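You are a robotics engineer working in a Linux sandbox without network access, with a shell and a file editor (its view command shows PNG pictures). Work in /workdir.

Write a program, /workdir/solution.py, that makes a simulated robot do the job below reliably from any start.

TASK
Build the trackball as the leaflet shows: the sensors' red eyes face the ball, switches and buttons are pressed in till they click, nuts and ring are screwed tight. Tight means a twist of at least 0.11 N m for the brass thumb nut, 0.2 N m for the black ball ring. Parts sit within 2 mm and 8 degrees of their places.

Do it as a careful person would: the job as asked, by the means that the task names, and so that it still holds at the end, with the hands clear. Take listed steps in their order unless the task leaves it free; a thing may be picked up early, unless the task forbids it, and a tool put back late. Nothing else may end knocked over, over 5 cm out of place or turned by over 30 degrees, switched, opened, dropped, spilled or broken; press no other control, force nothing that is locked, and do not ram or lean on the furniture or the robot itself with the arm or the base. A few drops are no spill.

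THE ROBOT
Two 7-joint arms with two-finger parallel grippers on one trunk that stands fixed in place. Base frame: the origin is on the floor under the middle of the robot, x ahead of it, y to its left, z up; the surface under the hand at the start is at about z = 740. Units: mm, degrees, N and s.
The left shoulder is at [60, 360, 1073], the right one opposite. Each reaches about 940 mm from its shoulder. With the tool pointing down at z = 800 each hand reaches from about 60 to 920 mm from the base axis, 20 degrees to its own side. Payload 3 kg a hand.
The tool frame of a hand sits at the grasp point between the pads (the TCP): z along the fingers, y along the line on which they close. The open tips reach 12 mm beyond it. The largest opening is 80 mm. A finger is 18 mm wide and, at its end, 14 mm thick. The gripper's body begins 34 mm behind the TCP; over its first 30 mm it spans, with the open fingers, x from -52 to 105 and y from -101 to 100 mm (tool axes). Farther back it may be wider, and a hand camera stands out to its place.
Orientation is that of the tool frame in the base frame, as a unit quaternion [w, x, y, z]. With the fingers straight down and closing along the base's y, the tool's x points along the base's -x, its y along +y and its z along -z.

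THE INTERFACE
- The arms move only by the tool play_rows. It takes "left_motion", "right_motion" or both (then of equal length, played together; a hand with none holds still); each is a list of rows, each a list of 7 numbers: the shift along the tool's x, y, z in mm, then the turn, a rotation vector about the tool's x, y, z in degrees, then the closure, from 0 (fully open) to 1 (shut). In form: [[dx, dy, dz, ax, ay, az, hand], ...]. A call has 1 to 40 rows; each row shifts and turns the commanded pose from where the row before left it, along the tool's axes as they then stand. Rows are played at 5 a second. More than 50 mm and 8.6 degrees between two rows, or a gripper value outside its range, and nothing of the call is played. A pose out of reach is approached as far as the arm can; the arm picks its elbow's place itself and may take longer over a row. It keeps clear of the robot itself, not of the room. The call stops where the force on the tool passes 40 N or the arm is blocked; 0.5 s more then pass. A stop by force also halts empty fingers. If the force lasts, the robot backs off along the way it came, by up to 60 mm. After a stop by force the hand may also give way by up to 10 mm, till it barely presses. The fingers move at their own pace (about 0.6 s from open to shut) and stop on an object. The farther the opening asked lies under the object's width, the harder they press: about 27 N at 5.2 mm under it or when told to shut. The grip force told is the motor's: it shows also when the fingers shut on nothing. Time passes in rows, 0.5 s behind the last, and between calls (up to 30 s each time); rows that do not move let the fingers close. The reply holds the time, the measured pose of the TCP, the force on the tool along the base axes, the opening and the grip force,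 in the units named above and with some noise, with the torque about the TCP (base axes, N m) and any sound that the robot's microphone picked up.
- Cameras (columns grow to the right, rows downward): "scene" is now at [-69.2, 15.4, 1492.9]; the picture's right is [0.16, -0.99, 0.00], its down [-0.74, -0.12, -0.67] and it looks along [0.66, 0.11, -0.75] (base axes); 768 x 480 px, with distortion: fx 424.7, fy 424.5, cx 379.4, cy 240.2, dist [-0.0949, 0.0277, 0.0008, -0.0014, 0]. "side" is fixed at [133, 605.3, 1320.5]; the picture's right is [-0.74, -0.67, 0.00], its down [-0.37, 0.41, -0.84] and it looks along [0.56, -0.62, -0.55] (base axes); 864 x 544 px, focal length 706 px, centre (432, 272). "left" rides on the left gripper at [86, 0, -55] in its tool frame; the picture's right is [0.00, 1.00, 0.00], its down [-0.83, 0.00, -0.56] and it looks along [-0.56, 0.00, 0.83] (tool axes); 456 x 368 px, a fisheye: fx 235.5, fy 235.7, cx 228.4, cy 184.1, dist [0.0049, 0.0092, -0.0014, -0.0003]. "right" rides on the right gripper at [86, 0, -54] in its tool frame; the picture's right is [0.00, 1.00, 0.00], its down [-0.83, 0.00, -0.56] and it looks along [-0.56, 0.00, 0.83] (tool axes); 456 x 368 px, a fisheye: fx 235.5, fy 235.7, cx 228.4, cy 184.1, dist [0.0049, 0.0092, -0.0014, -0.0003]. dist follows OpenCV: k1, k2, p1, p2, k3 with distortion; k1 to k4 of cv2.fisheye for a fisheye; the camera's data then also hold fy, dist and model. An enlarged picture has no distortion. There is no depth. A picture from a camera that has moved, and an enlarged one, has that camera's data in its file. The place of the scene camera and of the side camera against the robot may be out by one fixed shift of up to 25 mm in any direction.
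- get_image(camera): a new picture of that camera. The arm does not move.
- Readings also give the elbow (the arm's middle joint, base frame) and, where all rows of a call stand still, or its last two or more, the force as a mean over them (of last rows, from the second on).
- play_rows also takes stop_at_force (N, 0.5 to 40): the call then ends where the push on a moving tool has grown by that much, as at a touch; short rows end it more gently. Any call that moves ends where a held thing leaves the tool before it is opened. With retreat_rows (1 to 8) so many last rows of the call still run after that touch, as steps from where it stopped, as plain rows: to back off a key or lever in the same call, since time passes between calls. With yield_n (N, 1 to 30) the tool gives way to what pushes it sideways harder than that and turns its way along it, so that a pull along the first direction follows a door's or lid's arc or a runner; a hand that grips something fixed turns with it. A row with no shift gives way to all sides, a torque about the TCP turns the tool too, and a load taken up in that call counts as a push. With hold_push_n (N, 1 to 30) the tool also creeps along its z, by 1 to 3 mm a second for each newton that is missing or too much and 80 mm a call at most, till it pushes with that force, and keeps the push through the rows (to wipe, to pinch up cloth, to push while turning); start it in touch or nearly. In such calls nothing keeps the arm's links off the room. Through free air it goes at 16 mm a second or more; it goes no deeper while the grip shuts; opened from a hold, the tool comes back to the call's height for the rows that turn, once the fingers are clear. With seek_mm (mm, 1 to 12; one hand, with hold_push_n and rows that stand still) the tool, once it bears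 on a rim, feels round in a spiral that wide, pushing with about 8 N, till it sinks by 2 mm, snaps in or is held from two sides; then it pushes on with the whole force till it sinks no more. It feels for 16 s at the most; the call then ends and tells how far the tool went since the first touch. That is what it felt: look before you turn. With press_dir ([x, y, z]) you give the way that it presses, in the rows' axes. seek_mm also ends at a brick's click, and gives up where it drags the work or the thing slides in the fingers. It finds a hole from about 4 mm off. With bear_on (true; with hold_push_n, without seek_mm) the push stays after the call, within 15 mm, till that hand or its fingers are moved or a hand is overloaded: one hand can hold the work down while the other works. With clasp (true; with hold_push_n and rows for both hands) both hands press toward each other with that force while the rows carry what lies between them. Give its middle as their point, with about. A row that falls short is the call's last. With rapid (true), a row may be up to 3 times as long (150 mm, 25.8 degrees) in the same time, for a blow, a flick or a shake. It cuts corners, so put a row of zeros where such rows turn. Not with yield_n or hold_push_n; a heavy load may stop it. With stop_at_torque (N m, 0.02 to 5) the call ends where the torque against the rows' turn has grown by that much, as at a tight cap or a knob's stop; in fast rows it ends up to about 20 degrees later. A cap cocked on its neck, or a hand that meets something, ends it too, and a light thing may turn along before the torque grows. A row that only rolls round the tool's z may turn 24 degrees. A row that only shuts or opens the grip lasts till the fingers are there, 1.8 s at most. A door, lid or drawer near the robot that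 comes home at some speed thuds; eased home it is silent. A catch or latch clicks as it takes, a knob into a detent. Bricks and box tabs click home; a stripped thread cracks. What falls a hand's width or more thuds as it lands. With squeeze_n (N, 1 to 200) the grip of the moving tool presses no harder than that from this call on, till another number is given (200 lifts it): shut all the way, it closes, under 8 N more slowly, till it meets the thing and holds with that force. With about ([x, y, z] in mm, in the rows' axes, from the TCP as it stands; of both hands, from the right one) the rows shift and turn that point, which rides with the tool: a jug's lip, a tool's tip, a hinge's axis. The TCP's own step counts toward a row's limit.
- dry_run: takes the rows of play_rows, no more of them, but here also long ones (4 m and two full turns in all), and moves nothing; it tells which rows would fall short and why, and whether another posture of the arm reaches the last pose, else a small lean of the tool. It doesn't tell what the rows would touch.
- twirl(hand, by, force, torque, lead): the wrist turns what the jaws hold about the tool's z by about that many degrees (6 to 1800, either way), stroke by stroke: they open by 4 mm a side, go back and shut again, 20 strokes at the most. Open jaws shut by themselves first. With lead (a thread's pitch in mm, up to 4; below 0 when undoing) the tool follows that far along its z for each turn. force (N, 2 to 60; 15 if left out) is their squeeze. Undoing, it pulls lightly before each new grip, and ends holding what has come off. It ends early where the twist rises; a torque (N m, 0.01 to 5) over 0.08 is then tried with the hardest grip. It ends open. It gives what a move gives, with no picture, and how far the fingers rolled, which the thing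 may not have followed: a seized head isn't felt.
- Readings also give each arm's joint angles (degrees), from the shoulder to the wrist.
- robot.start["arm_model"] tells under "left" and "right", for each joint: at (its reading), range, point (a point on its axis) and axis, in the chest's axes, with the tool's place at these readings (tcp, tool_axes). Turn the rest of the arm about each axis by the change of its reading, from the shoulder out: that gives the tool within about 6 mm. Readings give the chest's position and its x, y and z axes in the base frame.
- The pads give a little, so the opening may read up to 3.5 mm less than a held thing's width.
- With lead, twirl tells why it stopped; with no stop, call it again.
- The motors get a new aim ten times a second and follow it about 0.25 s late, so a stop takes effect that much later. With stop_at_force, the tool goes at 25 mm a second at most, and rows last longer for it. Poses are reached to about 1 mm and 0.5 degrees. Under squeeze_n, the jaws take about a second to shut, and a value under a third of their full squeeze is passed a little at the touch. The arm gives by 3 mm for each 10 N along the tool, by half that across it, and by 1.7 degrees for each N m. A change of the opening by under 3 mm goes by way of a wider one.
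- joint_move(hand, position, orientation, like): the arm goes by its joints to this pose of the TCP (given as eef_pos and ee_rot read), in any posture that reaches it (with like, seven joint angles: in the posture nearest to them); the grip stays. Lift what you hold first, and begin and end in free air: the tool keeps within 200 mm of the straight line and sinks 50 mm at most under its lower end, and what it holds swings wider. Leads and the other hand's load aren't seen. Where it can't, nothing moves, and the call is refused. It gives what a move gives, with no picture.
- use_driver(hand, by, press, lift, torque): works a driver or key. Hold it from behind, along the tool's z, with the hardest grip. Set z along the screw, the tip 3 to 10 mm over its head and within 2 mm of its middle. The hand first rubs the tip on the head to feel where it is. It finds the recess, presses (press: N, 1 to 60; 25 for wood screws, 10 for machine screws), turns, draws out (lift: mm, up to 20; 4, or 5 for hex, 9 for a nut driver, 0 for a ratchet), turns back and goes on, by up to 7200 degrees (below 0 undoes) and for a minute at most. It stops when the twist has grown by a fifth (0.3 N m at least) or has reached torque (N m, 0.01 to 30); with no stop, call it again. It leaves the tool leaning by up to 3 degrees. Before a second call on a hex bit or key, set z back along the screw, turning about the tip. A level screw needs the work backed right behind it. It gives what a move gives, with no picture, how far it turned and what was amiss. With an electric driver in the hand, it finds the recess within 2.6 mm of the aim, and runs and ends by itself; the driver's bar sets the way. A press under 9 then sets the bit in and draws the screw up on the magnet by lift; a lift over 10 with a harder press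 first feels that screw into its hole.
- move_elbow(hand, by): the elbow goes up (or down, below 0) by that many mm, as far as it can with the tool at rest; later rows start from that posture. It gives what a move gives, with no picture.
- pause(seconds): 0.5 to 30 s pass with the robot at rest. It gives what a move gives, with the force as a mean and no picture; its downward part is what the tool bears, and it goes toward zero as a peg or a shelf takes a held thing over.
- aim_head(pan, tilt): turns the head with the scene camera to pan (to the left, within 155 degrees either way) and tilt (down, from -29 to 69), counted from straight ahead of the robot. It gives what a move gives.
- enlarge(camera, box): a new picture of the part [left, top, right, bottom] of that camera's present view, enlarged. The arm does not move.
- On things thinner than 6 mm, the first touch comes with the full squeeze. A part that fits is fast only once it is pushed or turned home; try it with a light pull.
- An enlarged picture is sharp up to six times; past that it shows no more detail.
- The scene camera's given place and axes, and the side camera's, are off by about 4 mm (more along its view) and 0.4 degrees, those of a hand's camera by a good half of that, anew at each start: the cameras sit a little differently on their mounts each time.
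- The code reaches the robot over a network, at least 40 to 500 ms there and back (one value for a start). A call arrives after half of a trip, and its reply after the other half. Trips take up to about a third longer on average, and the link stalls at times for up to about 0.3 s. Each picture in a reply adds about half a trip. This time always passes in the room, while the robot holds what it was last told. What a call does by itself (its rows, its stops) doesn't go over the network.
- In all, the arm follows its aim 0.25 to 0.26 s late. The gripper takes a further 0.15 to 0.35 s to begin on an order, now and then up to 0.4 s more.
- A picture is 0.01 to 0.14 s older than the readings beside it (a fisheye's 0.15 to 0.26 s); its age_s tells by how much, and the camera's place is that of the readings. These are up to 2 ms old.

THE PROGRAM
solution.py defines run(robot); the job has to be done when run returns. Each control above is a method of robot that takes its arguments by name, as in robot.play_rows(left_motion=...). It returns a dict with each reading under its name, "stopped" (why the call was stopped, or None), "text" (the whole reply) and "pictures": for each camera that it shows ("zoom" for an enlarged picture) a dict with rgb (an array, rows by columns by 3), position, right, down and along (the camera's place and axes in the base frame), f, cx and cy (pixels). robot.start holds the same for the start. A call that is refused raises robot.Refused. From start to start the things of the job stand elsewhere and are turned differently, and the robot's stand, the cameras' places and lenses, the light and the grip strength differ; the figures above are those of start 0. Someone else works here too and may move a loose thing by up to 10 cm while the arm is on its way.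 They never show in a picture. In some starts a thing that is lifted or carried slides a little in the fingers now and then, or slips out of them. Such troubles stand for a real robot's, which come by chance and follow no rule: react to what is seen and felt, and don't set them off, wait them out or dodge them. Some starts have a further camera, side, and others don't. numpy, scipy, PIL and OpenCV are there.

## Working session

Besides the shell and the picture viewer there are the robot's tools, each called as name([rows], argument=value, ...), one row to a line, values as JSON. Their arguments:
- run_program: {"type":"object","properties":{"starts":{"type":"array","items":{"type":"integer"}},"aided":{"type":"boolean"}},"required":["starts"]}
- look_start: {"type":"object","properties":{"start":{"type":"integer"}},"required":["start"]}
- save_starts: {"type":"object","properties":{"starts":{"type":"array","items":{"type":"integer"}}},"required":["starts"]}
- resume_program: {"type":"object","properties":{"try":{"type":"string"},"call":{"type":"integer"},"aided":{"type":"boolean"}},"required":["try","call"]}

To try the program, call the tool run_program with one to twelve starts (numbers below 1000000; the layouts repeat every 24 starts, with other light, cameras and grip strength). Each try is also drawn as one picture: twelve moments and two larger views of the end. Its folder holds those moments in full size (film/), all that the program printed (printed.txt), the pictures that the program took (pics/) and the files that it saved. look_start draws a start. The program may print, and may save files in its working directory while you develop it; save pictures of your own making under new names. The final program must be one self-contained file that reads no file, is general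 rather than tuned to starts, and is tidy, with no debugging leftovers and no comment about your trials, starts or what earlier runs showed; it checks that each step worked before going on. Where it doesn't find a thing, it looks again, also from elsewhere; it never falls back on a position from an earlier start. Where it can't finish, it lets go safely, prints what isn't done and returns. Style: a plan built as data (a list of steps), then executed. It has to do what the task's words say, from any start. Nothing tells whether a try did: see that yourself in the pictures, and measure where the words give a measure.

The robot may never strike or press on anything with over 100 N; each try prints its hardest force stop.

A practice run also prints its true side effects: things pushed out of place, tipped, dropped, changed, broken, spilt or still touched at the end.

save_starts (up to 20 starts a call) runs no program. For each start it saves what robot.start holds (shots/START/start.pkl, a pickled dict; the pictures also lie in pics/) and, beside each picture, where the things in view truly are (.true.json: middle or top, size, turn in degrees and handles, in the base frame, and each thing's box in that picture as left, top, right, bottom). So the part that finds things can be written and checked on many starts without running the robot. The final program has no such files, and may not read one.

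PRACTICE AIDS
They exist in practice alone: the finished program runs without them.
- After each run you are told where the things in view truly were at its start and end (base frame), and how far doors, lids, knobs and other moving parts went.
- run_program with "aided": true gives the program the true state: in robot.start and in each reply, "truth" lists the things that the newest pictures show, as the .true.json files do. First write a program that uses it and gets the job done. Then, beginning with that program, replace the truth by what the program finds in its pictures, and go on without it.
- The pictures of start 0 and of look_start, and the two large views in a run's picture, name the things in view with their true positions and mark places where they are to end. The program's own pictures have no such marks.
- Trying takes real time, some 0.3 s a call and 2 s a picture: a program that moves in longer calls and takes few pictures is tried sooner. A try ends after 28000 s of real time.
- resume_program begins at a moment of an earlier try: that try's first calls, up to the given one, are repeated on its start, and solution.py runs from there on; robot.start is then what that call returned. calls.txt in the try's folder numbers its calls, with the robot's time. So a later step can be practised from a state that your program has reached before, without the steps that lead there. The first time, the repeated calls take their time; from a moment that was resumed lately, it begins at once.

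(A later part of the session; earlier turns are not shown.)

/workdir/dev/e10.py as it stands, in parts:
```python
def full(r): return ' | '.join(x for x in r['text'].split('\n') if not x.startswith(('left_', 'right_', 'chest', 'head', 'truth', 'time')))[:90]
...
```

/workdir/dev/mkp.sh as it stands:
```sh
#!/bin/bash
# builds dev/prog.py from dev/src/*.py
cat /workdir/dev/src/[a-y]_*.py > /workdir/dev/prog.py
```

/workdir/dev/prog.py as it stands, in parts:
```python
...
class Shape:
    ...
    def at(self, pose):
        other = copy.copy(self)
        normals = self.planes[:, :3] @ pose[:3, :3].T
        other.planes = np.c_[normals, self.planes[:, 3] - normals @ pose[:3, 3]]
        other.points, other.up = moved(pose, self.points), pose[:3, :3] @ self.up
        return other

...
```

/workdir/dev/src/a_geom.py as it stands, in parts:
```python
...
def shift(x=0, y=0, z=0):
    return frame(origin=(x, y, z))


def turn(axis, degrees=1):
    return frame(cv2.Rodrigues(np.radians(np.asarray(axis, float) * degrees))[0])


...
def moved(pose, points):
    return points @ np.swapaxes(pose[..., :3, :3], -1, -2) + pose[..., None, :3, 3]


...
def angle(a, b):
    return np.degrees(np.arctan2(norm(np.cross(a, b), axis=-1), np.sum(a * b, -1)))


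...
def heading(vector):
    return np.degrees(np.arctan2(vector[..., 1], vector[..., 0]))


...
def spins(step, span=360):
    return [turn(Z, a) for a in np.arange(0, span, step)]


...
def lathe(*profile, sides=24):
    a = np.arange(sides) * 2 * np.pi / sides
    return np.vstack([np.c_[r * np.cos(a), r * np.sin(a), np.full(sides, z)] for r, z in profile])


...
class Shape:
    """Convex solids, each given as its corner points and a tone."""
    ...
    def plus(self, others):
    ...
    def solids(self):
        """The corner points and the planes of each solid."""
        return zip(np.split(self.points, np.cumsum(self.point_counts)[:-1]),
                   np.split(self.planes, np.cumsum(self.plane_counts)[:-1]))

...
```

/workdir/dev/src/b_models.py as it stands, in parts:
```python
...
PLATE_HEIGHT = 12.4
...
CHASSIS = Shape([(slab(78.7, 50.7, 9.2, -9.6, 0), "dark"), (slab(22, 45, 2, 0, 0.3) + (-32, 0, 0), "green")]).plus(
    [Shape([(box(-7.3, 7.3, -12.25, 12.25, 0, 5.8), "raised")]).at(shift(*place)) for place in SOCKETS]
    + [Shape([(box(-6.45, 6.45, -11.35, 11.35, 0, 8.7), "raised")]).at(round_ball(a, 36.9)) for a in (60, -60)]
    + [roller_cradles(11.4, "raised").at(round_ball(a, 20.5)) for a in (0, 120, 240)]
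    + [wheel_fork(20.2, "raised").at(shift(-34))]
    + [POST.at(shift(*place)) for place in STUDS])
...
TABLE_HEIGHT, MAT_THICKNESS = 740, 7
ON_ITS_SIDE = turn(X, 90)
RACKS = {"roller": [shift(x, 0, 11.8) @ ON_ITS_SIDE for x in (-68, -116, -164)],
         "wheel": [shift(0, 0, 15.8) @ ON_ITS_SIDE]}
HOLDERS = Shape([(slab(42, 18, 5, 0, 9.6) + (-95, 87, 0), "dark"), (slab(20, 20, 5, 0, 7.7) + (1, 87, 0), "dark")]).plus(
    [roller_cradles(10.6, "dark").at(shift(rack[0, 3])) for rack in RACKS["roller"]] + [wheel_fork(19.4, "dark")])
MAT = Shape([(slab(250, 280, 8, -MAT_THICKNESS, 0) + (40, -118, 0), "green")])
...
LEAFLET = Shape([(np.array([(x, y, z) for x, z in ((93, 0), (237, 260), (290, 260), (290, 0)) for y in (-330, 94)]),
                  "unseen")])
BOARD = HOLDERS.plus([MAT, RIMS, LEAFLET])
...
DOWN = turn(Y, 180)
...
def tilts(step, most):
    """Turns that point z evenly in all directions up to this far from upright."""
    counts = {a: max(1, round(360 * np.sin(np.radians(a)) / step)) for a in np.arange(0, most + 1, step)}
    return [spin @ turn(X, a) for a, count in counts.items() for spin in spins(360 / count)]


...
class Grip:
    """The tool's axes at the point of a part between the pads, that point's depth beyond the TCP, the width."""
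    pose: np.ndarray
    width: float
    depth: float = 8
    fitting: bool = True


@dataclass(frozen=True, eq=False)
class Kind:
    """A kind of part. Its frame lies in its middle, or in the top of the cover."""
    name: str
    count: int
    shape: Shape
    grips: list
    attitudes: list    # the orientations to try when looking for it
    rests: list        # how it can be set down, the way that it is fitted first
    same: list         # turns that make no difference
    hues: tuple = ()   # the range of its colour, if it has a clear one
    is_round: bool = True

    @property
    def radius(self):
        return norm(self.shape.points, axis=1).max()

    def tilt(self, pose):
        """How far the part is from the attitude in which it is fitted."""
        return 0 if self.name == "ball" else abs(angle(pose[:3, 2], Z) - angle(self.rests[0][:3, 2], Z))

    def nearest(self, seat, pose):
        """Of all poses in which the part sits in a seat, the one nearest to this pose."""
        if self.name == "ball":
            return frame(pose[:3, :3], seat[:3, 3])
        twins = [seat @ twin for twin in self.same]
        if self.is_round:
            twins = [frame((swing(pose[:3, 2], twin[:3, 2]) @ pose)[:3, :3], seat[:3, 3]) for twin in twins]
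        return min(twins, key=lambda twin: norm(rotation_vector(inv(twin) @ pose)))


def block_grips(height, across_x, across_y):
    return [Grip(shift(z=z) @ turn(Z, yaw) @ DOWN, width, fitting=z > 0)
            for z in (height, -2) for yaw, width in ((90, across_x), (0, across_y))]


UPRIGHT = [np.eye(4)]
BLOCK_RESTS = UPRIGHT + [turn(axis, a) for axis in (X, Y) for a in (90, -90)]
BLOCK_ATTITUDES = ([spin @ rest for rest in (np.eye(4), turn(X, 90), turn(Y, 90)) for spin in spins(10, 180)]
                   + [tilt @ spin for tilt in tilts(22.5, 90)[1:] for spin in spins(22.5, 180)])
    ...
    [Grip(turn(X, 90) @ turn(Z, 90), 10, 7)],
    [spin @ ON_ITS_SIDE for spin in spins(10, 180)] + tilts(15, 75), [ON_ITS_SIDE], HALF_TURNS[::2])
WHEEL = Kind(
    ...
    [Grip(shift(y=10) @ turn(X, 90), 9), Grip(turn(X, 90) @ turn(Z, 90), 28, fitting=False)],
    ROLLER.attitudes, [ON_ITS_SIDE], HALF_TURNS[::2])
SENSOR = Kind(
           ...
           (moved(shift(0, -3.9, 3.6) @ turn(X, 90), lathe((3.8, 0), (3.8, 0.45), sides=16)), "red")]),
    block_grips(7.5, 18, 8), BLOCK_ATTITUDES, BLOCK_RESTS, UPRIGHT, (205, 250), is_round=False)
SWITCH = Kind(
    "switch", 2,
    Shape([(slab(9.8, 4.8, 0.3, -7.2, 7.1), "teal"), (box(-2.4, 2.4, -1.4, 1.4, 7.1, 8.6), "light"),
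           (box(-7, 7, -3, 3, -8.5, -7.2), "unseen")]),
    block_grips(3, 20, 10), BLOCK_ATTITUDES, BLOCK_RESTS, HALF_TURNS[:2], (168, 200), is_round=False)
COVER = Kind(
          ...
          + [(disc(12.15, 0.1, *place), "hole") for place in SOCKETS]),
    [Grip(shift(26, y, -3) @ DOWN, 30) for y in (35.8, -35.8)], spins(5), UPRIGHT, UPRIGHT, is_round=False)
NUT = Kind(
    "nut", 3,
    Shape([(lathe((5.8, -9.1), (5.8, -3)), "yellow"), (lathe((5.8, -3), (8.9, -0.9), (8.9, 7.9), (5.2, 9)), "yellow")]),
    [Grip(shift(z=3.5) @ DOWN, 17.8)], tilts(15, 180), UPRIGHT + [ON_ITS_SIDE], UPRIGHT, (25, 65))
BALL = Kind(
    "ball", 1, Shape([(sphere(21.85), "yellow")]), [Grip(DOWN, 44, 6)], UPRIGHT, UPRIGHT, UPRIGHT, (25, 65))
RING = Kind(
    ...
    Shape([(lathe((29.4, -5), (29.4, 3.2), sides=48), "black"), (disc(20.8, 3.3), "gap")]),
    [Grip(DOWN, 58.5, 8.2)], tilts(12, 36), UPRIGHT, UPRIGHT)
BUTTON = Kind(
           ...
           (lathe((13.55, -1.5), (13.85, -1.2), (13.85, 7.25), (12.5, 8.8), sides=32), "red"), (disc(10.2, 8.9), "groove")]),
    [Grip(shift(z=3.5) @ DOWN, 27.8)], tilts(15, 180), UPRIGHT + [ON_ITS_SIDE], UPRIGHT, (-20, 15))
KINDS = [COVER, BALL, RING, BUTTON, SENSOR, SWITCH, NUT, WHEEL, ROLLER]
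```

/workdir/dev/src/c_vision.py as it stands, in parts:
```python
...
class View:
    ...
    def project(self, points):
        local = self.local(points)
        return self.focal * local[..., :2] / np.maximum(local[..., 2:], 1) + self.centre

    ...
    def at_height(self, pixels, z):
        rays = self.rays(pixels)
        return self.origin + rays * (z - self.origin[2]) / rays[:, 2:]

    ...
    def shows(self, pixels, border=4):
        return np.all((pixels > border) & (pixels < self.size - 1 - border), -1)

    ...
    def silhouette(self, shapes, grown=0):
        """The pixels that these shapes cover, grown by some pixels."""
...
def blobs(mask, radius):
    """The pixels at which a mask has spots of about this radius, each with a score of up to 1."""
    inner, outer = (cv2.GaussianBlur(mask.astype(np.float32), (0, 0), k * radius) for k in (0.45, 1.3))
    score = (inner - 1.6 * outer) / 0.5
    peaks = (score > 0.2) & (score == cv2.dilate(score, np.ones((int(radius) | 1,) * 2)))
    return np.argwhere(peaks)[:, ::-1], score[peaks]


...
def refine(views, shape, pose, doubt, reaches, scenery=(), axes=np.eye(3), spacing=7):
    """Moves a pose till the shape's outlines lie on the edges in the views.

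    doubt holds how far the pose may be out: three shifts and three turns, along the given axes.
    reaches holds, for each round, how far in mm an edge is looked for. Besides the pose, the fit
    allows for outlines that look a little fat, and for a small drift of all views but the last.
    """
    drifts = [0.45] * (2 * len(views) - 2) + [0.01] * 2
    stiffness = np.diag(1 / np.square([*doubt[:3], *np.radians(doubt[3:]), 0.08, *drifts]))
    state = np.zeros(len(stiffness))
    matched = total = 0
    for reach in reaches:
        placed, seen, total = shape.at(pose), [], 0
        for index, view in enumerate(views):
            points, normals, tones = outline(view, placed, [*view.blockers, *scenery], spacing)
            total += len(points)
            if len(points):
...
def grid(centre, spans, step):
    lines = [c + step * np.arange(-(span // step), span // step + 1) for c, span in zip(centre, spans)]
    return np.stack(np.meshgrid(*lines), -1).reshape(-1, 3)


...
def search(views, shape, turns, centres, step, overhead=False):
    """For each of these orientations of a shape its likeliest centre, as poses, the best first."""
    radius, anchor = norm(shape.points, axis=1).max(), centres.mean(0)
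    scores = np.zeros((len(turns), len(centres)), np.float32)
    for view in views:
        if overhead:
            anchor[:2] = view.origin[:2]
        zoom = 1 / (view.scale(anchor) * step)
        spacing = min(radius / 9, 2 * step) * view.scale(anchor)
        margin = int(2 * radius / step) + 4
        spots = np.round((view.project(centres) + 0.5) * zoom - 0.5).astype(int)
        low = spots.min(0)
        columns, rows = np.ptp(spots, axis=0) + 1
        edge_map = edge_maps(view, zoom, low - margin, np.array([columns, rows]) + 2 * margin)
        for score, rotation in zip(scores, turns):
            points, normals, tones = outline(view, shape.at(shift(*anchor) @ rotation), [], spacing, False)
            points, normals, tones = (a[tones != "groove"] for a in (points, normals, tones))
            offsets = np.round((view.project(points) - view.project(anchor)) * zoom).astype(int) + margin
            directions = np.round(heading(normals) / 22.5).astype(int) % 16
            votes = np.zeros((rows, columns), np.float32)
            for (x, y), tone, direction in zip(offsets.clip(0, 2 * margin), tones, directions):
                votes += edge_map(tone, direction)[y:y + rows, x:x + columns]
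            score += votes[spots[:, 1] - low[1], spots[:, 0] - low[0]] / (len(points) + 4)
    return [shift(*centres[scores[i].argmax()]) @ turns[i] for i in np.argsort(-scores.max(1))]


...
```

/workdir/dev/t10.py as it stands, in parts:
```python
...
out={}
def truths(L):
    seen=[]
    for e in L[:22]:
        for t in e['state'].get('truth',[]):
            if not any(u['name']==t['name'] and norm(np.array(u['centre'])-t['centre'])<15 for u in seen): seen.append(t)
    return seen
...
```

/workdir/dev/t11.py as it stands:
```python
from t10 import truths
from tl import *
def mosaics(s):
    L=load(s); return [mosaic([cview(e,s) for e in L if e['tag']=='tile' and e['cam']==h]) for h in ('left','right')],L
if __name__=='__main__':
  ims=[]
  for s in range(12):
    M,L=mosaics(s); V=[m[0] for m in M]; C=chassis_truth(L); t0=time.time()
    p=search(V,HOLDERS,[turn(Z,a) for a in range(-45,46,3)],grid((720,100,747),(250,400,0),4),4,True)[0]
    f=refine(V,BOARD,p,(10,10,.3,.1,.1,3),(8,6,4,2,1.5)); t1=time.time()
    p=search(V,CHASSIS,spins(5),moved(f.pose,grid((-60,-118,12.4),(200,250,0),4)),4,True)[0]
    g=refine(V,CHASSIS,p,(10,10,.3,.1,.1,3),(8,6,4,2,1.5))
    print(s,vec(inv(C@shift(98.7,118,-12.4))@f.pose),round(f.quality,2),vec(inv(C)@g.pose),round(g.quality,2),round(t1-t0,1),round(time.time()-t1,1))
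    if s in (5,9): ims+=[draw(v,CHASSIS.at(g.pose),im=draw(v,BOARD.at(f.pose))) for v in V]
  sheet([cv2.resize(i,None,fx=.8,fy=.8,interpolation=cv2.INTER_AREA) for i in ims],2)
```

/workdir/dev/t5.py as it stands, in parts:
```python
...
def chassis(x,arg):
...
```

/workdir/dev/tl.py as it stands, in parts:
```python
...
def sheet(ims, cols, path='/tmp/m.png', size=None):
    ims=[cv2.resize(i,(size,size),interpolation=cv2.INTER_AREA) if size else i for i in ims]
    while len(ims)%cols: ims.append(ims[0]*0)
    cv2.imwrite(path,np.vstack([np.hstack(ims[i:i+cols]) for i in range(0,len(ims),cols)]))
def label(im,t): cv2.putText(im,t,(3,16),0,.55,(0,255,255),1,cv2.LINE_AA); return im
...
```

View /tmp/m.png

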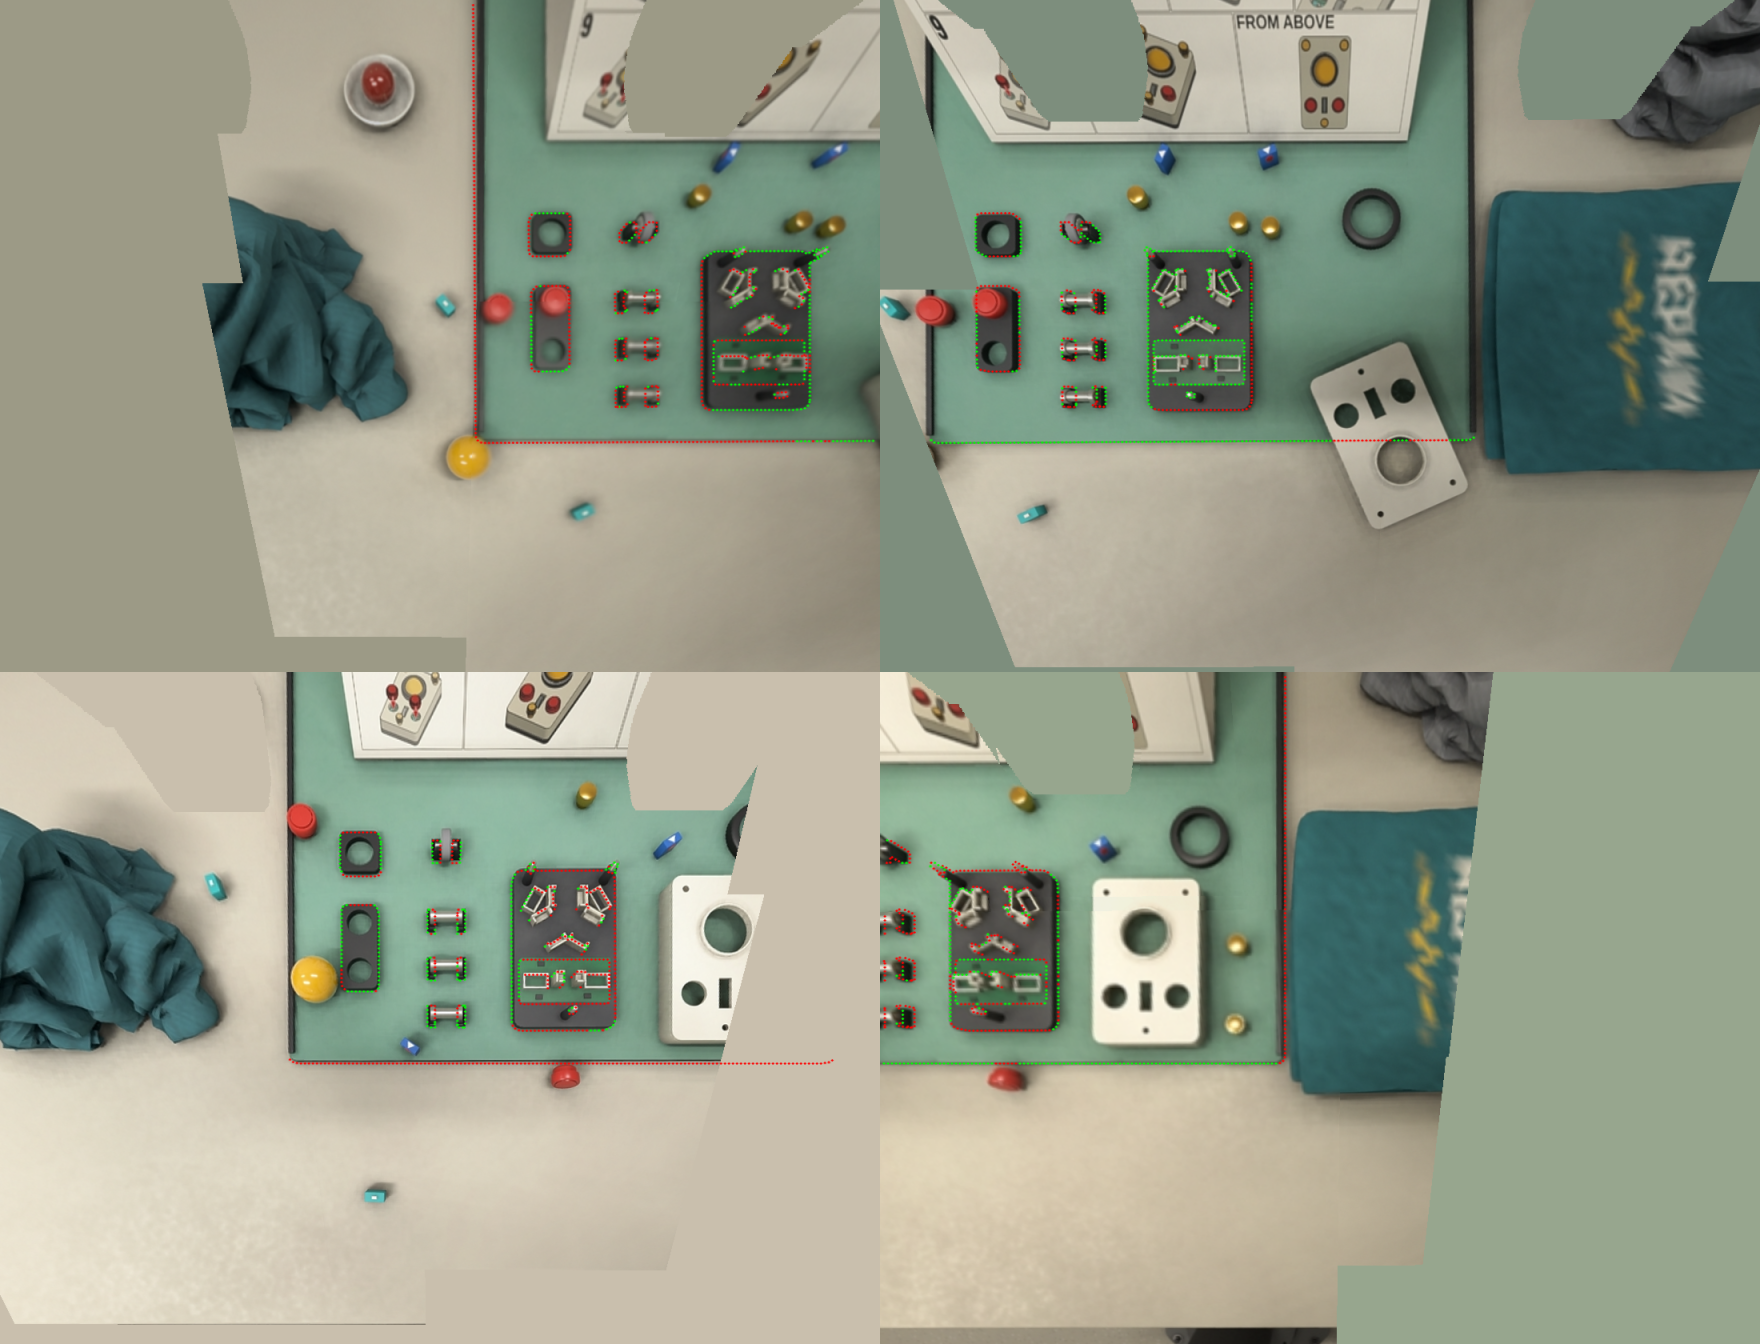

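```bash
cd /workdir/dev; python - <<'E'
p='src/c_vision.py'; s=open(p).read()
s=s.replace('''    drifts = [0.45] * (2 * len(views) - 2) + [0.01] * 2
''','''    drifts = np.repeat([0.003 * norm(view.origin - pose[:3, 3]) for view in views[:-1]] + [0.01], 2)
''')
open(p,'w').write(s)
p='src/b_models.py'; s=open(p).read()
s=s.replace('''    rests: list        # how it can be set down, the way that it is fitted first
''','''    rests: list        # its directions that may point up when it is set down, the fitted one first
''')
s=s.replace('''abs(angle(pose[:3, 2], Z) - angle(self.rests[0][:3, 2], Z))''','''abs(angle(pose[:3, 2], Z) - angle(self.rests[0], Z))''')
s=s.replace('''BLOCK_RESTS = UPRIGHT + [turn(axis, a) for axis in (X, Y) for a in (90, -90)]
''','''BLOCK_RESTS = [Z, X, -X, Y, -Y, -Z]
''')
s=s.replace('tilts(15, 75), [ON_ITS_SIDE], HALF','tilts(15, 75), [Y], HALF').replace('ROLLER.attitudes, [ON_ITS_SIDE],','ROLLER.attitudes, [Y],')
s=s.replace('spins(5), UPRIGHT, UPRIGHT, is_round','spins(5), [Z], UPRIGHT, is_round')
s=s.replace('UPRIGHT + [ON_ITS_SIDE], UPRIGHT','[Z, Y, -Z], UPRIGHT')
s=s.replace('[Grip(DOWN, 44, 6)], UPRIGHT, UPRIGHT, UPRIGHT, (25, 65))','[Grip(DOWN, 44, 6)], UPRIGHT, [Z], UPRIGHT, (25, 70))')
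s=s.replace('tilts(12, 36), UPRIGHT, UPRIGHT)','tilts(12, 36), [Z], UPRIGHT)')
s=s.replace('UPRIGHT, (25, 65))','UPRIGHT, (25, 70))').replace('(168, 200)','(170, 200)').replace('(-20, 15)','(-20, 18)')
s=s.replace('''    return [Grip(shift(z=z) @ turn(Z, yaw) @ DOWN, width, fitting=z > 0)
            for z in (height, -2) for yaw, width in ((90, across_x), (0, across_y))]
''','''    square = [Grip(shift(z=z) @ turn(Z, yaw) @ DOWN, width, fitting=z > 0)
              for z in (height, -2) for yaw, width in ((90, across_x), (0, across_y))]
    width = lambda yaw: across_x * abs(np.sin(np.radians(yaw))) + across_y * np.cos(np.radians(yaw))
    return square + [Grip(turn(Z, yaw) @ DOWN, width(yaw), fitting=False, cost=40) for yaw in (-60, -30, 30, 60)]
''')
s=s.replace('''    fitting: bool = True
''','''    fitting: bool = True
    cost: float = 0
''')
open(p,'w').write(s)
E
cat > src/e_bench.py <<'E'


# ---------------------------------------------------------------- where things are

class Relief:
    """The height of everything on the table, on a grid of 1 mm."""
    CORNER, SIZE = np.array([150, -750]), np.array([1000, 1500])

    def __init__(self, shapes, clutter=0):
        self.heights = np.full(self.SIZE, TABLE_HEIGHT, np.float32)
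        self.clutter, self.widened = clutter, {}
        for shape in shapes:
            for points, planes in shape.solids():
                corners = self.cells(points)
                low, high = corners.min(0), corners.max(0) + 1
                inside = np.zeros(high - low, np.uint8)
                cv2.fillConvexPoly(inside, cv2.convexHull((corners - low)[:, ::-1].astype(np.int32)), 1)
                x, y = np.nonzero(inside) + (low + self.CORNER)[:, None]
                top = np.full(len(x), points[:, 2].max())
                for a, b, c, d in planes[planes[:, 2] > 0.2]:
                    top = np.minimum(top, -(a * x + b * y + d) / c)
                cells = tuple((x, y) - self.CORNER[:, None])
                self.heights[cells] = np.maximum(self.heights[cells], top)

    def cells(self, points):
        return np.round(points[..., :2] - self.CORNER).astype(int).clip(0, self.SIZE - 1)

    def under(self, points, margin=0):
        """The greatest height within a margin of each point. Wide margins also take in the clutter."""
        if margin not in self.widened:
            heights = np.maximum(self.heights, self.clutter) if margin >= 10 else self.heights
            form = cv2.MORPH_ELLIPSE if margin < 7 else cv2.MORPH_RECT
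            self.widened[margin] = cv2.dilate(heights, cv2.getStructuringElement(form, (2 * margin + 1,) * 2))
        cells = self.cells(points)
        return self.widened[margin][cells[..., 0], cells[..., 1]]

    def room(self, poses, points, margin):
        """For each pose, how far the points that ride with it stay above the relief."""
        points = moved(np.asarray(poses), points)
        return (points[..., 2] - self.under(points, margin)).min(-1)


@dataclass(eq=False)
class Thing:
    """A loose part, or what may be one. Till it is measured from near by, only its place is known."""
    kind: Kind
    pose: np.ndarray
    score: float = 1
    measured: bool = False

    @property
    def place(self):
        return self.pose[:3, 3]

    def shape(self):
        if self.measured or not self.kind.hues:
            return self.kind.shape.at(self.pose)
        return Shape([(lathe((self.kind.radius + 2, -10), (self.kind.radius + 2, self.kind.radius)) + self.place,
                       "unseen")])


class Bench:
    """The board, the chassis with the parts fitted so far, the loose parts and the clutter round them."""
    MAT_COLOUR = np.array([122, 160, 146], np.float32)
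    PLATE = TABLE_HEIGHT + MAT_THICKNESS + PLATE_HEIGHT

    def __init__(self):
        self.board = self.chassis = None
        self.seated = {}     # for each step whose part is in place, its pose on the chassis
        self.loose = []
        self.doubted = []    # places where a close look found nothing
        self.clutter = np.zeros(Relief.SIZE, np.float32)

    def assembly(self, without=None):
        return CHASSIS.plus([step.kind.shape.at(pose) for step, pose in self.seated.items() if step is not without])

    def shapes(self, without=None):
        """All that stands on the table but one thing, or but the part of one step."""
        return ([BOARD.at(self.board), self.assembly(without).at(self.chassis)]
                + [thing.shape() for thing in self.loose if thing is not without])

    def relief(self, without=None):
        return Relief(self.shapes(without), self.clutter)

    def missing(self, kind):
        return kind.count - sum(step.kind is kind for step in self.seated)

    def level_chassis(self):
        return shift(*self.chassis[:2, 3], self.PLATE) @ turn(Z, heading(self.chassis[:3, 0]))

    def take_stock(self, mosaics):
        """Finds everything anew in the mosaics of a survey. Tells whether board and chassis were seen."""
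        views = [view for view, _ in mosaics]
        if not (self.find_board(views) and self.find_chassis(views)):
            return False
        ground, self.loose = Relief([BOARD.at(self.board), self.assembly().at(self.chassis)]), []
        colours = [self.colours(view, valid) for view, valid in mosaics]
        for kind in KINDS:
            if self.missing(kind):
                guesses = self.spots(kind, views, colours, ground) if kind.hues else self.outlines(kind, views, ground)
                self.keep_best(kind, guesses)
        self.find_clutter(views, colours)
        return True

    def find_board(self, views):
        if self.board is None:
            centres = grid((720, 100, TABLE_HEIGHT + MAT_THICKNESS), (250, 400, 0), 4)
            pose = search(views, HOLDERS, [turn(Z, a) for a in range(-45, 46, 3)], centres, 4, overhead=True)[0]
            fit = refine(views, BOARD, pose, (10, 10, 0.1, 0.02, 0.02, 3), (8, 6, 4, 2, 1.5))
            self.board = fit.pose if fit.quality > 0.3 else None
        return self.board is not None

    def find_chassis(self, views):
        shape = self.assembly()
        fit_from = lambda pose: refine(views, shape, pose, (10, 10, 0.1, 0.02, 0.02, 3), (8, 6, 4, 2, 1.5))
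        fits = [] if self.chassis is None else [fit_from(self.level_chassis())]
        if not fits or fits[0].quality < 0.5:
            centres = moved(self.board, grid((-60, -118, PLATE_HEIGHT), (200, 250, 0), 4))
            fits += map(fit_from, search(views, shape, spins(5), centres, 4, overhead=True)[:3])
        best = max(fits, key=lambda fit: fit.quality)
        if best.quality > 0.35:
            self.chassis = best.pose
        return best.quality > 0.35

    def colours(self, view, valid):
        """Hue, saturation and value, balanced on the mat; black where a loose part can't be seen."""
        mat = valid & view.silhouette([MAT.at(self.board)]) & ~view.silhouette(
            [LEAFLET.at(self.board), CHASSIS.at(self.chassis)])
        rgb = view.rgb * self.MAT_COLOUR / np.median(view.rgb[mat if mat.any() else valid], axis=0)
        fitted = [step.kind.shape.at(self.chassis @ pose) for step, pose in self.seated.items() if step.kind.hues]
        rgb[~valid | view.silhouette([LEAFLET.at(self.board)], -0) | view.silhouette(fitted, 3)] = 0
        return cv2.cvtColor(rgb, cv2.COLOR_RGB2HSV)

    def spots(self, kind, views, colours, ground):
        """Guesses at parts of a coloured kind."""
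        low, high = kind.hues
        found = [thing.shape() if thing.measured else BALL.shape.at(thing.pose)
                 for thing in self.loose if thing.kind is BALL and kind is NUT]
        for view, hsv in zip(views, colours):
            hue, saturation, value = np.moveaxis(hsv, 2, 0)
            mask = ((hue - low) % 360 < high - low) & (saturation > 0.45) & (value > (125 if kind is SWITCH else 55))
            size = kind.radius * (1 if kind is BALL else 0.8)
            for pixel, score in zip(*blobs(mask & ~view.silhouette(found, 6), 1.2 * size)):
                place = view.at_height(pixel[None], TABLE_HEIGHT + 3 + size)[0]
                place = view.at_height(pixel[None], min(ground.under(place), self.PLATE + 26) + 0.8 * size)[0]
                yield Thing(kind, shift(*place), score * np.cos(np.radians(angle(view.origin - place, Z))))

    def outlines(self, kind, views, ground):
        """Guesses at parts without a clear colour: in their racks, else wherever their outline shows."""
        scenery = [BOARD.at(self.board)]
        step = max(2, kind.radius / 25)

        def guess(pose):
            nearest = min(views, key=lambda view: norm(view.origin - pose[:3, 3]))
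            fit = refine([nearest], kind.shape, pose, (5, 5, 1, 2, 2, 5), (2 * step, 1.5 * step, step, 1), scenery, spacing=3)
            return Thing(kind, fit.pose, fit.quality)

        racked = [guess(self.board @ rack) for rack in RACKS.get(kind.name, [])]
        racked = [thing for thing in racked if thing.score > 0.45]
        yield from racked
        if len(racked) < self.missing(kind):
            centres = grid((630, 0, 0), (300, 600, 0), step)
            centres[:, 2] = ground.under(centres) - moved(kind.attitudes[0], kind.shape.points)[:, 2].min()
            taken = [thing.place for thing in racked] + [
                (self.chassis @ pose)[:3, 3] for other, pose in self.seated.items() if other.kind is kind]
            free = centres[:, 2] < self.PLATE + 30
            for place in taken:
                free &= norm(centres[:, :2] - place[:2], axis=1) > 12
            yield from map(guess, search(views, kind.shape, kind.attitudes, centres[free], step, overhead=True)[:8])

    def keep_best(self, kind, guesses):
        """Keeps as many guesses, well apart, as there are parts of the kind still to be fitted."""
        guesses, kept = list(guesses), []
        for thing in guesses:
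            thing.score -= 0.3 * sum(other is kind and norm(thing.place - place) < 15 for other, place in self.doubted)
        for thing in sorted(guesses, key=lambda thing: -thing.score):
            if all(norm((thing.place - other.place)[:2]) > max(13, kind.radius) for other in kept):
                kept.append(thing)
        self.loose += kept[:self.missing(kind)]

    def find_clutter(self, views, colours):
        """Large dark things beside the board count as heaps to keep away from."""
        for view, hsv in zip(views, colours):
            dark = (hsv[..., 2] > 0) & (hsv[..., 2] < 125) & ~view.silhouette([MAT.at(self.board)], 5)
            pixels = np.argwhere(cv2.morphologyEx(dark.astype(np.uint8), cv2.MORPH_OPEN, np.ones((41, 41))))
            if len(pixels):
                cells = Relief([]).cells(view.at_height(pixels[:, ::-1], TABLE_HEIGHT + 20))
                self.clutter[cells[:, 0], cells[:, 1]] = TABLE_HEIGHT + 70
E
./mkp.sh; cat > t12.py <<'E'
from t11 import *
ims=[]
for s in (map(int,sys.argv[1:]) if sys.argv[1:] else range(12)):
    M,L=mosaics(s); T=truths(L); b=Bench(); t0=time.time(); allg={}
    kb=b.keep_best
    def spy(kind,g): g=list(g); allg[kind]=g; kb(kind,g)
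    b.keep_best=spy
    ok=b.take_stock(M); out=[]
    for k in KINDS:
        tt=[np.array(t['centre']) for t in T if t['name'].split()[-1]==k.name and t['centre'][0]<900 and (k.name!='ball' or 'yellow' in t['name'])]
        d=lambda th: min(tt,key=lambda c:norm((c-th.place)[:2]))-th.place
        mine=[th for th in b.loose if th.kind is k]
        false=[th.score for th in allg[k] if norm(d(th)[:2])>14]
        out.append(f"{k.name} "+' '.join(f"{th.score:.2f}/{norm(d(th)[:2]):.0f}/{d(th)[2]:.0f}" for th in mine)+(f" (F{max(false):.2f})" if false else '')+(' MISSING' if len(mine)<k.count else ''))
    print(s,ok,round(time.time()-t0,1),' | '.join(out))
    r=b.relief(); h=np.maximum(r.heights,b.clutter); ims.append(label(cv2.resize(cv2.cvtColor(((h[::-1,::-1]-735)*4).clip(0,255).astype(np.uint8),cv2.COLOR_GRAY2BGR),None,fx=.5,fy=.5,interpolation=cv2.INTER_AREA),str(s)))
sheet(ims[:6],2)
E
python t12.py
```

```text
0 True 9.0 cover 0.93/1/-10 | ball 0.77/1/5 (F0.55) | ring 0.88/2/1 | button 0.88/1/-1 0.79/0/-1 (F0.54) | sensor 0.65/4/1 0.59/4/1 | switch 0.64/4/1 0.59/6/1 (F0.53) | nut 0.99/3/1 0.98/3/1 0.69/7/1 (F0.59) | wheel 0.77/2/0 | roller 0.86/2/0 0.86/2/0 0.80/2/0
1 True 9.5 cover 0.68/2/-5 (F0.31) | ball 0.73/2/5 (F0.55) | ring 0.72/1/1 | button 0.82/0/-1 0.76/1/4 (F0.44) | sensor 0.73/1/1 0.54/4/1 (F0.19) | switch 0.62/6/-0 0.60/3/1 (F0.21) | nut 0.99/2/1 0.74/6/1 0.72/7/1 (F0.60) | wheel 0.65/0/0 | roller 0.85/1/0 0.84/1/0 0.77/1/0
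2 True 9.6 cover 0.99/0/-11 (F0.30) | ball 0.80/3/5 (F0.53) | ring 0.90/0/1 | button 0.84/1/-1 0.57/5/-1 (F0.47) | sensor 0.62/3/1 0.52/6/1 | switch 0.66/6/-0 0.60/6/-0 | nut 0.90/1/1 0.78/6/1 0.73/7/1 (F0.59) | wheel 0.61/2/0 | roller 0.85/2/0 0.74/2/0 0.51/1/0
3 True 8.1 cover 0.98/1/-11 | ball 0.93/1/5 (F0.56) | ring 0.58/2/1 (F0.27) | button 0.89/1/-1 0.83/1/-1 (F0.44) | sensor 0.87/0/0 0.74/2/1 | switch 0.66/3/-0 0.59/4/1 (F0.48) | nut 0.92/4/1 0.74/5/1 0.72/4/1 (F0.56) | wheel 0.72/0/0 | roller 0.81/0/0 0.79/1/0 0.75/0/0
4 True 8.9 cover 0.99/1/-11 (F0.32) | ball 0.95/1/5 (F0.49) | ring 0.89/0/1 | button 0.74/3/2 0.63/2/-1 (F0.48) | sensor 0.59/5/1 0.48/1/1 (F0.23) | switch 0.62/5/-0 0.60/5/1 | nut 0.82/4/1 0.64/6/1 0.63/8/1 (F0.62) | wheel 0.67/2/0 | roller 0.85/1/0 0.76/1/0 0.59/1/0
5 True 12.5 cover 0.99/1/-10 (F0.18) | ball 0.95/1/5 (F0.45) | ring 0.19/377/-7 (F0.19) | button 0.77/1/1 0.70/2/-9 (F0.48) | sensor 0.73/4/1 0.49/2/1 (F0.15) | switch 0.63/4/1 0.58/3/1 (F0.21) | nut 0.70/6/1 0.70/7/1 0.66/8/1 (F0.55) | wheel 0.69/0/0 | roller 0.67/1/0 0.56/3/0 0.47/3/5 (F0.43)
6 True 9.3 cover 0.99/1/-11 (F0.34) | ball 0.93/2/5 (F0.50) | ring 0.21/416/-7 (F0.21) | button 0.75/0/-1 0.60/3/-1 (F0.46) | sensor 0.68/4/1 0.66/1/1 | switch 0.61/4/-0 0.52/3/-0 (F0.34) | nut 0.82/4/1 0.68/9/1 0.67/7/1 (F0.56) | wheel 0.70/1/0 | roller 0.76/1/0 0.73/0/0 0.66/1/0
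7 True 8.7 cover 0.87/2/-11 | ball 0.87/1/5 (F0.41) | ring 0.57/1/0 | button 0.92/3/4 0.88/0/-1 | sensor 0.68/3/1 0.64/2/1 | switch 0.66/3/-0 0.59/4/1 (F0.29) | nut 0.72/6/1 0.69/9/1 0.67/9/1 (F0.63) | wheel 0.67/1/0 | roller 0.91/1/0 0.89/1/0 0.76/1/0
8 True 8.5 cover 0.99/1/-10 (F0.26) | ball 0.83/2/4 (F0.50) | ring 0.23/390/-7 (F0.23) | button 0.86/1/2 0.66/3/-1 (F0.48) | sensor 0.81/4/-5 0.76/3/1 | switch 0.62/1/1 0.56/4/-0 | nut 0.76/4/1 0.75/5/1 0.71/5/1 (F0.55) | wheel 0.76/1/0 | roller 0.81/1/0 0.81/1/0 0.81/1/0
9 True 8.7 cover 0.73/2/-10 | ball 0.82/4/5 (F0.46) | ring 0.67/2/0 | button 0.82/4/3 0.53/1/-0 | sensor 0.57/4/1 0.53/4/1 | switch 0.61/0/1 0.61/5/1 (F0.27) | nut 0.63/13/1 0.61/182/8 0.58/7/1 (F0.61) | wheel 0.55/2/0 | roller 0.73/1/0 0.56/1/0 0.52/0/0
10 True 8.0 cover 0.95/2/-11 | ball 0.83/3/5 (F0.49) | ring 0.18/387/-7 (F0.18) | button 0.79/4/-1 0.74/1/-1 (F0.48) | sensor 0.55/0/1 0.40/7/1 (F0.18) | switch 0.67/2/-0 0.52/4/1 | nut 0.83/4/1 0.74/7/1 0.73/9/1 (F0.56) | wheel 0.74/1/0 | roller 0.73/1/0 0.71/1/0 0.67/1/0
11 True 9.0 cover 0.99/1/-10 (F0.20) | ball 0.90/2/5 (F0.54) | ring 0.29/412/-7 (F0.29) | button 0.83/1/-1 0.78/1/-1 (F0.42) | sensor 0.74/1/1 0.73/3/1 | switch 0.66/2/4 0.63/2/-0 | nut 0.88/4/1 0.85/2/1 0.75/6/1 (F0.57) | wheel 0.85/1/0 | roller 0.88/1/0 0.79/1/0 0.70/1/0
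```

```bash
cd /workdir/dev; cat > t13.py <<'E'
from t11 import *
ims=[]
for s in (9,7,6):
    M,L=mosaics(s); T=truths(L); b=Bench(); b.find_board([m[0] for m in M]); b.find_chassis([m[0] for m in M])
    for t in T:
        if 'nut' in t['name']:
            c=np.array(t['centre']); v,valid=min(M,key=lambda m:norm(m[0].origin-c)); hsv=b.colours(v,valid); x,y=v.project(c).round().astype(int)
            cr=hsv[y-30:y+30,x-30:x+30]; m=((cr[...,0]>25)&(cr[...,0]<70)&(cr[...,1]>.45)&(cr[...,2]>55))
            a=cv2.cvtColor(cr,cv2.COLOR_HSV2BGR).clip(0,255).astype(np.uint8); bb=a.copy(); bb[m]=(255,0,255); bb[30,30]=0
            ims.append(cv2.resize(np.vstack([a,bb]),None,fx=3,fy=3,interpolation=cv2.INTER_NEAREST))
sheet(ims,9)
E
python t13.py
```

```text
(no output)
```

View /tmp/m.png

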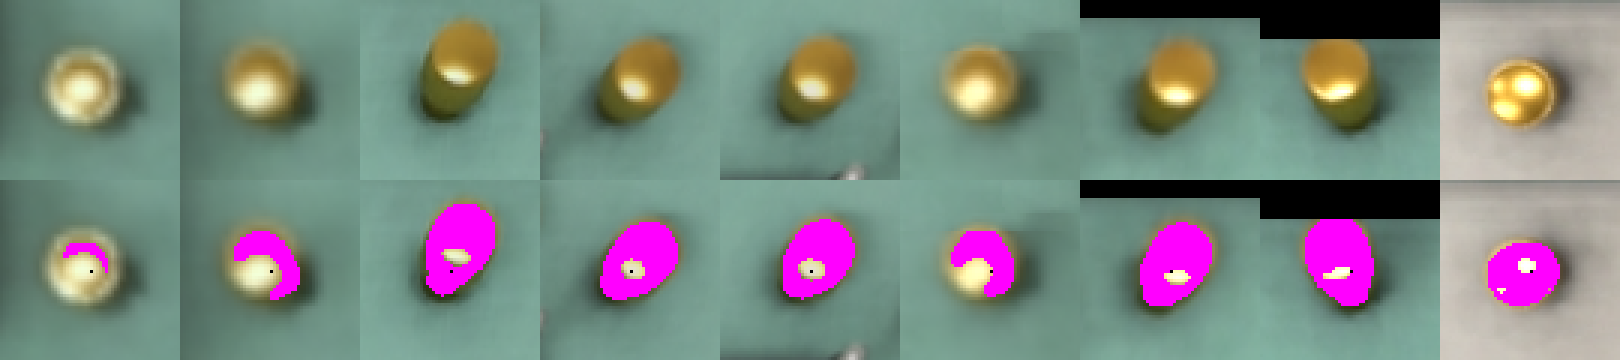

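```bash
cd /workdir/dev; python - <<'E'
p='src/b_models.py'; s=open(p).read()
s=s.replace("    hues: tuple = ()   # the range of its colour, if it has a clear one","    colour: tuple = () # if it has a clear one: the range of hue, the least saturation and brightness")
s=s.replace('(205, 250)','(203, 250, 0.36, 40)').replace('(170, 200)','(172, 200, 0.42, 115)').replace('(-20, 18)','(-20, 18, 0.4, 70)')
s=s.replace('[Z, Y, -Z], UPRIGHT, (25, 70))','[Z, Y, -Z], UPRIGHT, (25, 85, 0.22, 35))').replace('[Z], UPRIGHT, (25, 70))','[Z], UPRIGHT, (25, 70, 0.45, 90))')
open(p,'w').write(s)
p='src/e_bench.py'; s=open(p).read()
s=s.replace('.hues','.colour')
s=s.replace('''        low, high = kind.colour
        found = [thing.shape() if thing.measured else BALL.shape.at(thing.pose)
                 for thing in self.loose if thing.kind is BALL and kind is NUT]
''','''        low, high, palest, darkest = kind.colour
        found = [BALL.shape.at(thing.pose) for thing in self.loose if thing.kind is BALL and kind is NUT]
        size = kind.radius * (1 if kind is BALL else 0.9)
''')
s=s.replace('''(saturation > 0.45) & (value > (125 if kind is SWITCH else 55))
            size = kind.radius * (1 if kind is BALL else 0.8)
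''','''(saturation > palest) & (value > darkest)
            mask = cv2.morphologyEx(mask.astype(np.uint8), cv2.MORPH_CLOSE, np.ones((7, 7))) > 0
''')
s=s.replace('''                yield Thing(kind, shift(*place), score * np.cos(np.radians(angle(view.origin - place, Z))))
''','''                slant = np.cos(np.radians(angle(view.origin - place, Z)))
                yield Thing(kind, shift(*place), score * slant * (0.5 if self.clutter[tuple(ground.cells(place))] else 1))
''')
s=s.replace('''        self.find_clutter(views, colours)
        return True''','''        return True''')
s=s.replace('''        for kind in KINDS:
            if self.missing''','''        self.find_clutter(views, colours, ground)
        for kind in KINDS:
            if self.missing''')
s=s.replace('def find_clutter(self, views, colours):','def find_clutter(self, views, colours, ground):').replace('Relief([]).cells','ground.cells')
s=s.replace('''            pixels = np.argwhere(cv2.morphologyEx(dark.astype(np.uint8), cv2.MORPH_OPEN, np.ones((41, 41))))
''','''            heaps = cv2.morphologyEx(dark.astype(np.uint8), cv2.MORPH_OPEN, np.ones((35, 35)))
            pixels = np.argwhere(cv2.morphologyEx(heaps, cv2.MORPH_CLOSE, np.ones((121, 121))))
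''')
s=s.replace('''        def guess(pose):
            nearest = min(views, key=lambda view: norm(view.origin - pose[:3, 3]))
            fit = refine([nearest], kind.shape, pose, (5, 5, 1, 2, 2, 5), (2 * step, 1.5 * step, step, 1), scenery, spacing=3)
            return Thing(kind, fit.pose, fit.quality)

        racked = [guess(self.board @ rack) for rack in RACKS.get(kind.name, [])]
''','''        def guess(view, pose):
            fit = refine([view], kind.shape, pose, (5, 5, 1, 2, 2, 5), (2 * step, 1.5 * step, step, 1), scenery, spacing=3)
            return Thing(kind, fit.pose, fit.quality)

        racked = [max((guess(view, self.board @ rack) for view in views), key=lambda thing: thing.score)
                  for rack in RACKS.get(kind.name, [])]
''')
s=s.replace('''            yield from map(guess, search(views, kind.shape, kind.attitudes, centres[free], step, overhead=True)[:8])
''','''            for view in views:
                near = centres[free & view.shows(view.project(centres))]
                yield from (guess(view, pose) for pose in search([view], kind.shape, kind.attitudes, near, step, True)[:5])
''')
s=s.replace(', -0)',')')
open(p,'w').write(s)
E
./mkp.sh; python t12.py
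```

```text
0 True 7.6 cover 0.93/1/-10 | ball 0.81/2/5 (F0.56) | ring 0.89/2/1 | button 0.98/2/-2 0.90/1/-2 (F0.52) | sensor 0.77/3/-0 0.63/4/-0 | switch 0.84/2/-0 0.81/2/-0 (F0.54) | nut 0.99/2/0 0.99/3/0 0.78/4/0 (F0.39) | wheel 0.93/2/0 | roller 0.86/2/0 0.86/2/0 0.80/2/0
1 True 7.7 cover 0.68/2/-5 | ball 0.78/4/5 (F0.55) | ring 0.91/1/1 (F0.42) | button 0.92/0/-2 0.84/0/3 (F0.52) | sensor 0.80/2/-0 0.53/4/-0 | switch 0.86/2/-1 0.83/1/-0 (F0.59) | nut 0.99/1/0 0.87/2/0 0.81/3/0 (F0.40) | wheel 0.87/1/0 | roller 0.85/1/0 0.84/1/0 0.77/1/0
2 True 7.8 cover 0.99/0/-11 | ball 0.87/4/5 (F0.52) | ring 0.93/3/1 | button 0.94/1/-2 0.70/1/-2 (F0.56) | sensor 0.65/3/-0 0.61/4/-0 | switch 0.78/3/-1 0.68/3/-1 (F0.41) | nut 0.87/3/0 0.87/1/0 0.81/4/0 (F0.33) | wheel 0.91/1/0 | roller 0.85/2/0 0.74/2/0 0.52/0/0
3 True 7.6 cover 0.98/1/-11 (F0.18) | ball 0.96/1/5 (F0.54) | ring 0.59/2/1 (F0.25) | button 0.98/1/-2 0.93/0/-2 (F0.52) | sensor 0.88/2/-0 0.88/0/-1 | switch 0.85/1/-1 0.78/388/6 (F0.78) | nut 0.92/3/0 0.78/3/0 0.75/2/0 (F0.55) | wheel 0.88/2/0 | roller 0.81/0/0 0.79/1/0 0.75/0/0
4 True 7.8 cover 0.99/1/-11 (F0.26) | ball 1.00/2/5 (F0.52) | ring 0.58/2/1 (F0.41) | button 0.86/2/1 0.75/1/-2 (F0.58) | sensor 0.84/0/-0 0.83/3/-0 | switch 0.91/1/-1 0.72/2/-0 (F0.59) | nut 0.94/2/0 0.90/2/0 0.70/3/0 (F0.45) | wheel 0.87/1/0 | roller 0.85/1/0 0.76/1/0 0.72/0/0
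5 True 7.7 cover 0.99/1/-10 (F0.23) | ball 1.01/1/5 (F0.49) | ring 0.73/3/0 (F0.19) | button 0.87/1/-0 0.81/3/-10 (F0.57) | sensor 0.83/3/-0 0.80/4/-0 | switch 0.81/0/-0 0.66/5/-0 (F0.55) | nut 0.82/3/0 0.81/4/0 0.76/5/0 (F0.42) | wheel 0.88/3/0 | roller 0.74/2/0 0.72/3/0 0.68/3/0
6 True 8.7 cover 0.99/1/-11 (F0.25) | ball 0.93/2/5 (F0.54) | ring 0.89/2/0 (F0.28) | button 0.87/0/-2 0.72/0/-2 (F0.55) | sensor 0.72/3/-0 0.65/3/-0 | switch 0.76/3/-1 0.75/324/6 (F0.75) | nut 0.96/3/0 0.75/5/0 0.73/3/0 (F0.48) | wheel 0.88/3/0 | roller 0.76/1/0 0.73/0/0 0.66/1/0
7 True 7.8 cover 0.87/2/-11 (F0.32) | ball 0.90/3/5 (F0.44) | ring 0.92/2/0 (F0.34) | button 1.01/1/3 0.97/1/-2 | sensor 0.94/2/-0 0.73/3/-0 (F0.55) | switch 0.85/1/-0 0.73/3/-1 (F0.36) | nut 0.92/3/0 0.79/4/0 0.76/4/0 (F0.73) | wheel 0.67/1/0 | roller 0.91/1/0 0.89/1/0 0.76/1/0
8 True 8.6 cover 0.99/1/-10 (F0.20) | ball 0.90/2/4 (F0.51) | ring 0.95/1/0 (F0.26) | button 0.96/1/1 0.78/2/-2 (F0.62) | sensor 0.93/1/-0 0.84/4/-6 | switch 0.82/2/-1 0.78/3/-0 (F0.76) | nut 0.85/1/0 0.84/1/0 0.79/2/0 (F0.44) | wheel 0.92/1/0 | roller 0.81/1/0 0.81/1/0 0.81/1/0
9 True 8.4 cover 0.72/2/-10 (F0.28) | ball 0.89/4/5 (F0.49) | ring 0.95/1/0 (F0.24) | button 0.96/4/2 0.66/4/-1 | sensor 0.75/3/-0 0.53/6/-0 | switch 0.81/2/-0 0.68/3/-0 (F0.59) | nut 0.97/2/0 0.86/3/0 0.71/194/7 (F0.71) | wheel 0.67/2/0 | roller 0.73/1/0 0.56/1/0 0.52/0/0
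10 True 9.1 cover 0.95/2/-11 (F0.22) | ball 0.85/3/5 (F0.54) | ring 0.88/2/0 (F0.21) | button 0.94/1/-2 0.84/1/-2 (F0.60) | sensor 0.60/4/-0 0.57/3/-0 | switch 0.87/2/-1 0.80/1/-0 (F0.64) | nut 0.97/4/0 0.88/6/0 0.81/4/0 (F0.46) | wheel 0.86/3/0 | roller 0.73/1/0 0.71/1/0 0.67/1/0
11 True 9.0 cover 0.99/1/-10 (F0.21) | ball 0.91/2/5 (F0.55) | ring 0.94/1/1 (F0.30) | button 0.94/1/-2 0.89/0/-2 (F0.50) | sensor 0.84/2/-0 0.80/1/-0 | switch 0.86/3/-1 0.81/1/3 (F0.75) | nut 0.93/2/0 0.92/3/0 0.83/3/0 (F0.52) | wheel 0.86/1/0 | roller 0.88/1/0 0.79/1/0 0.77/1/0
```

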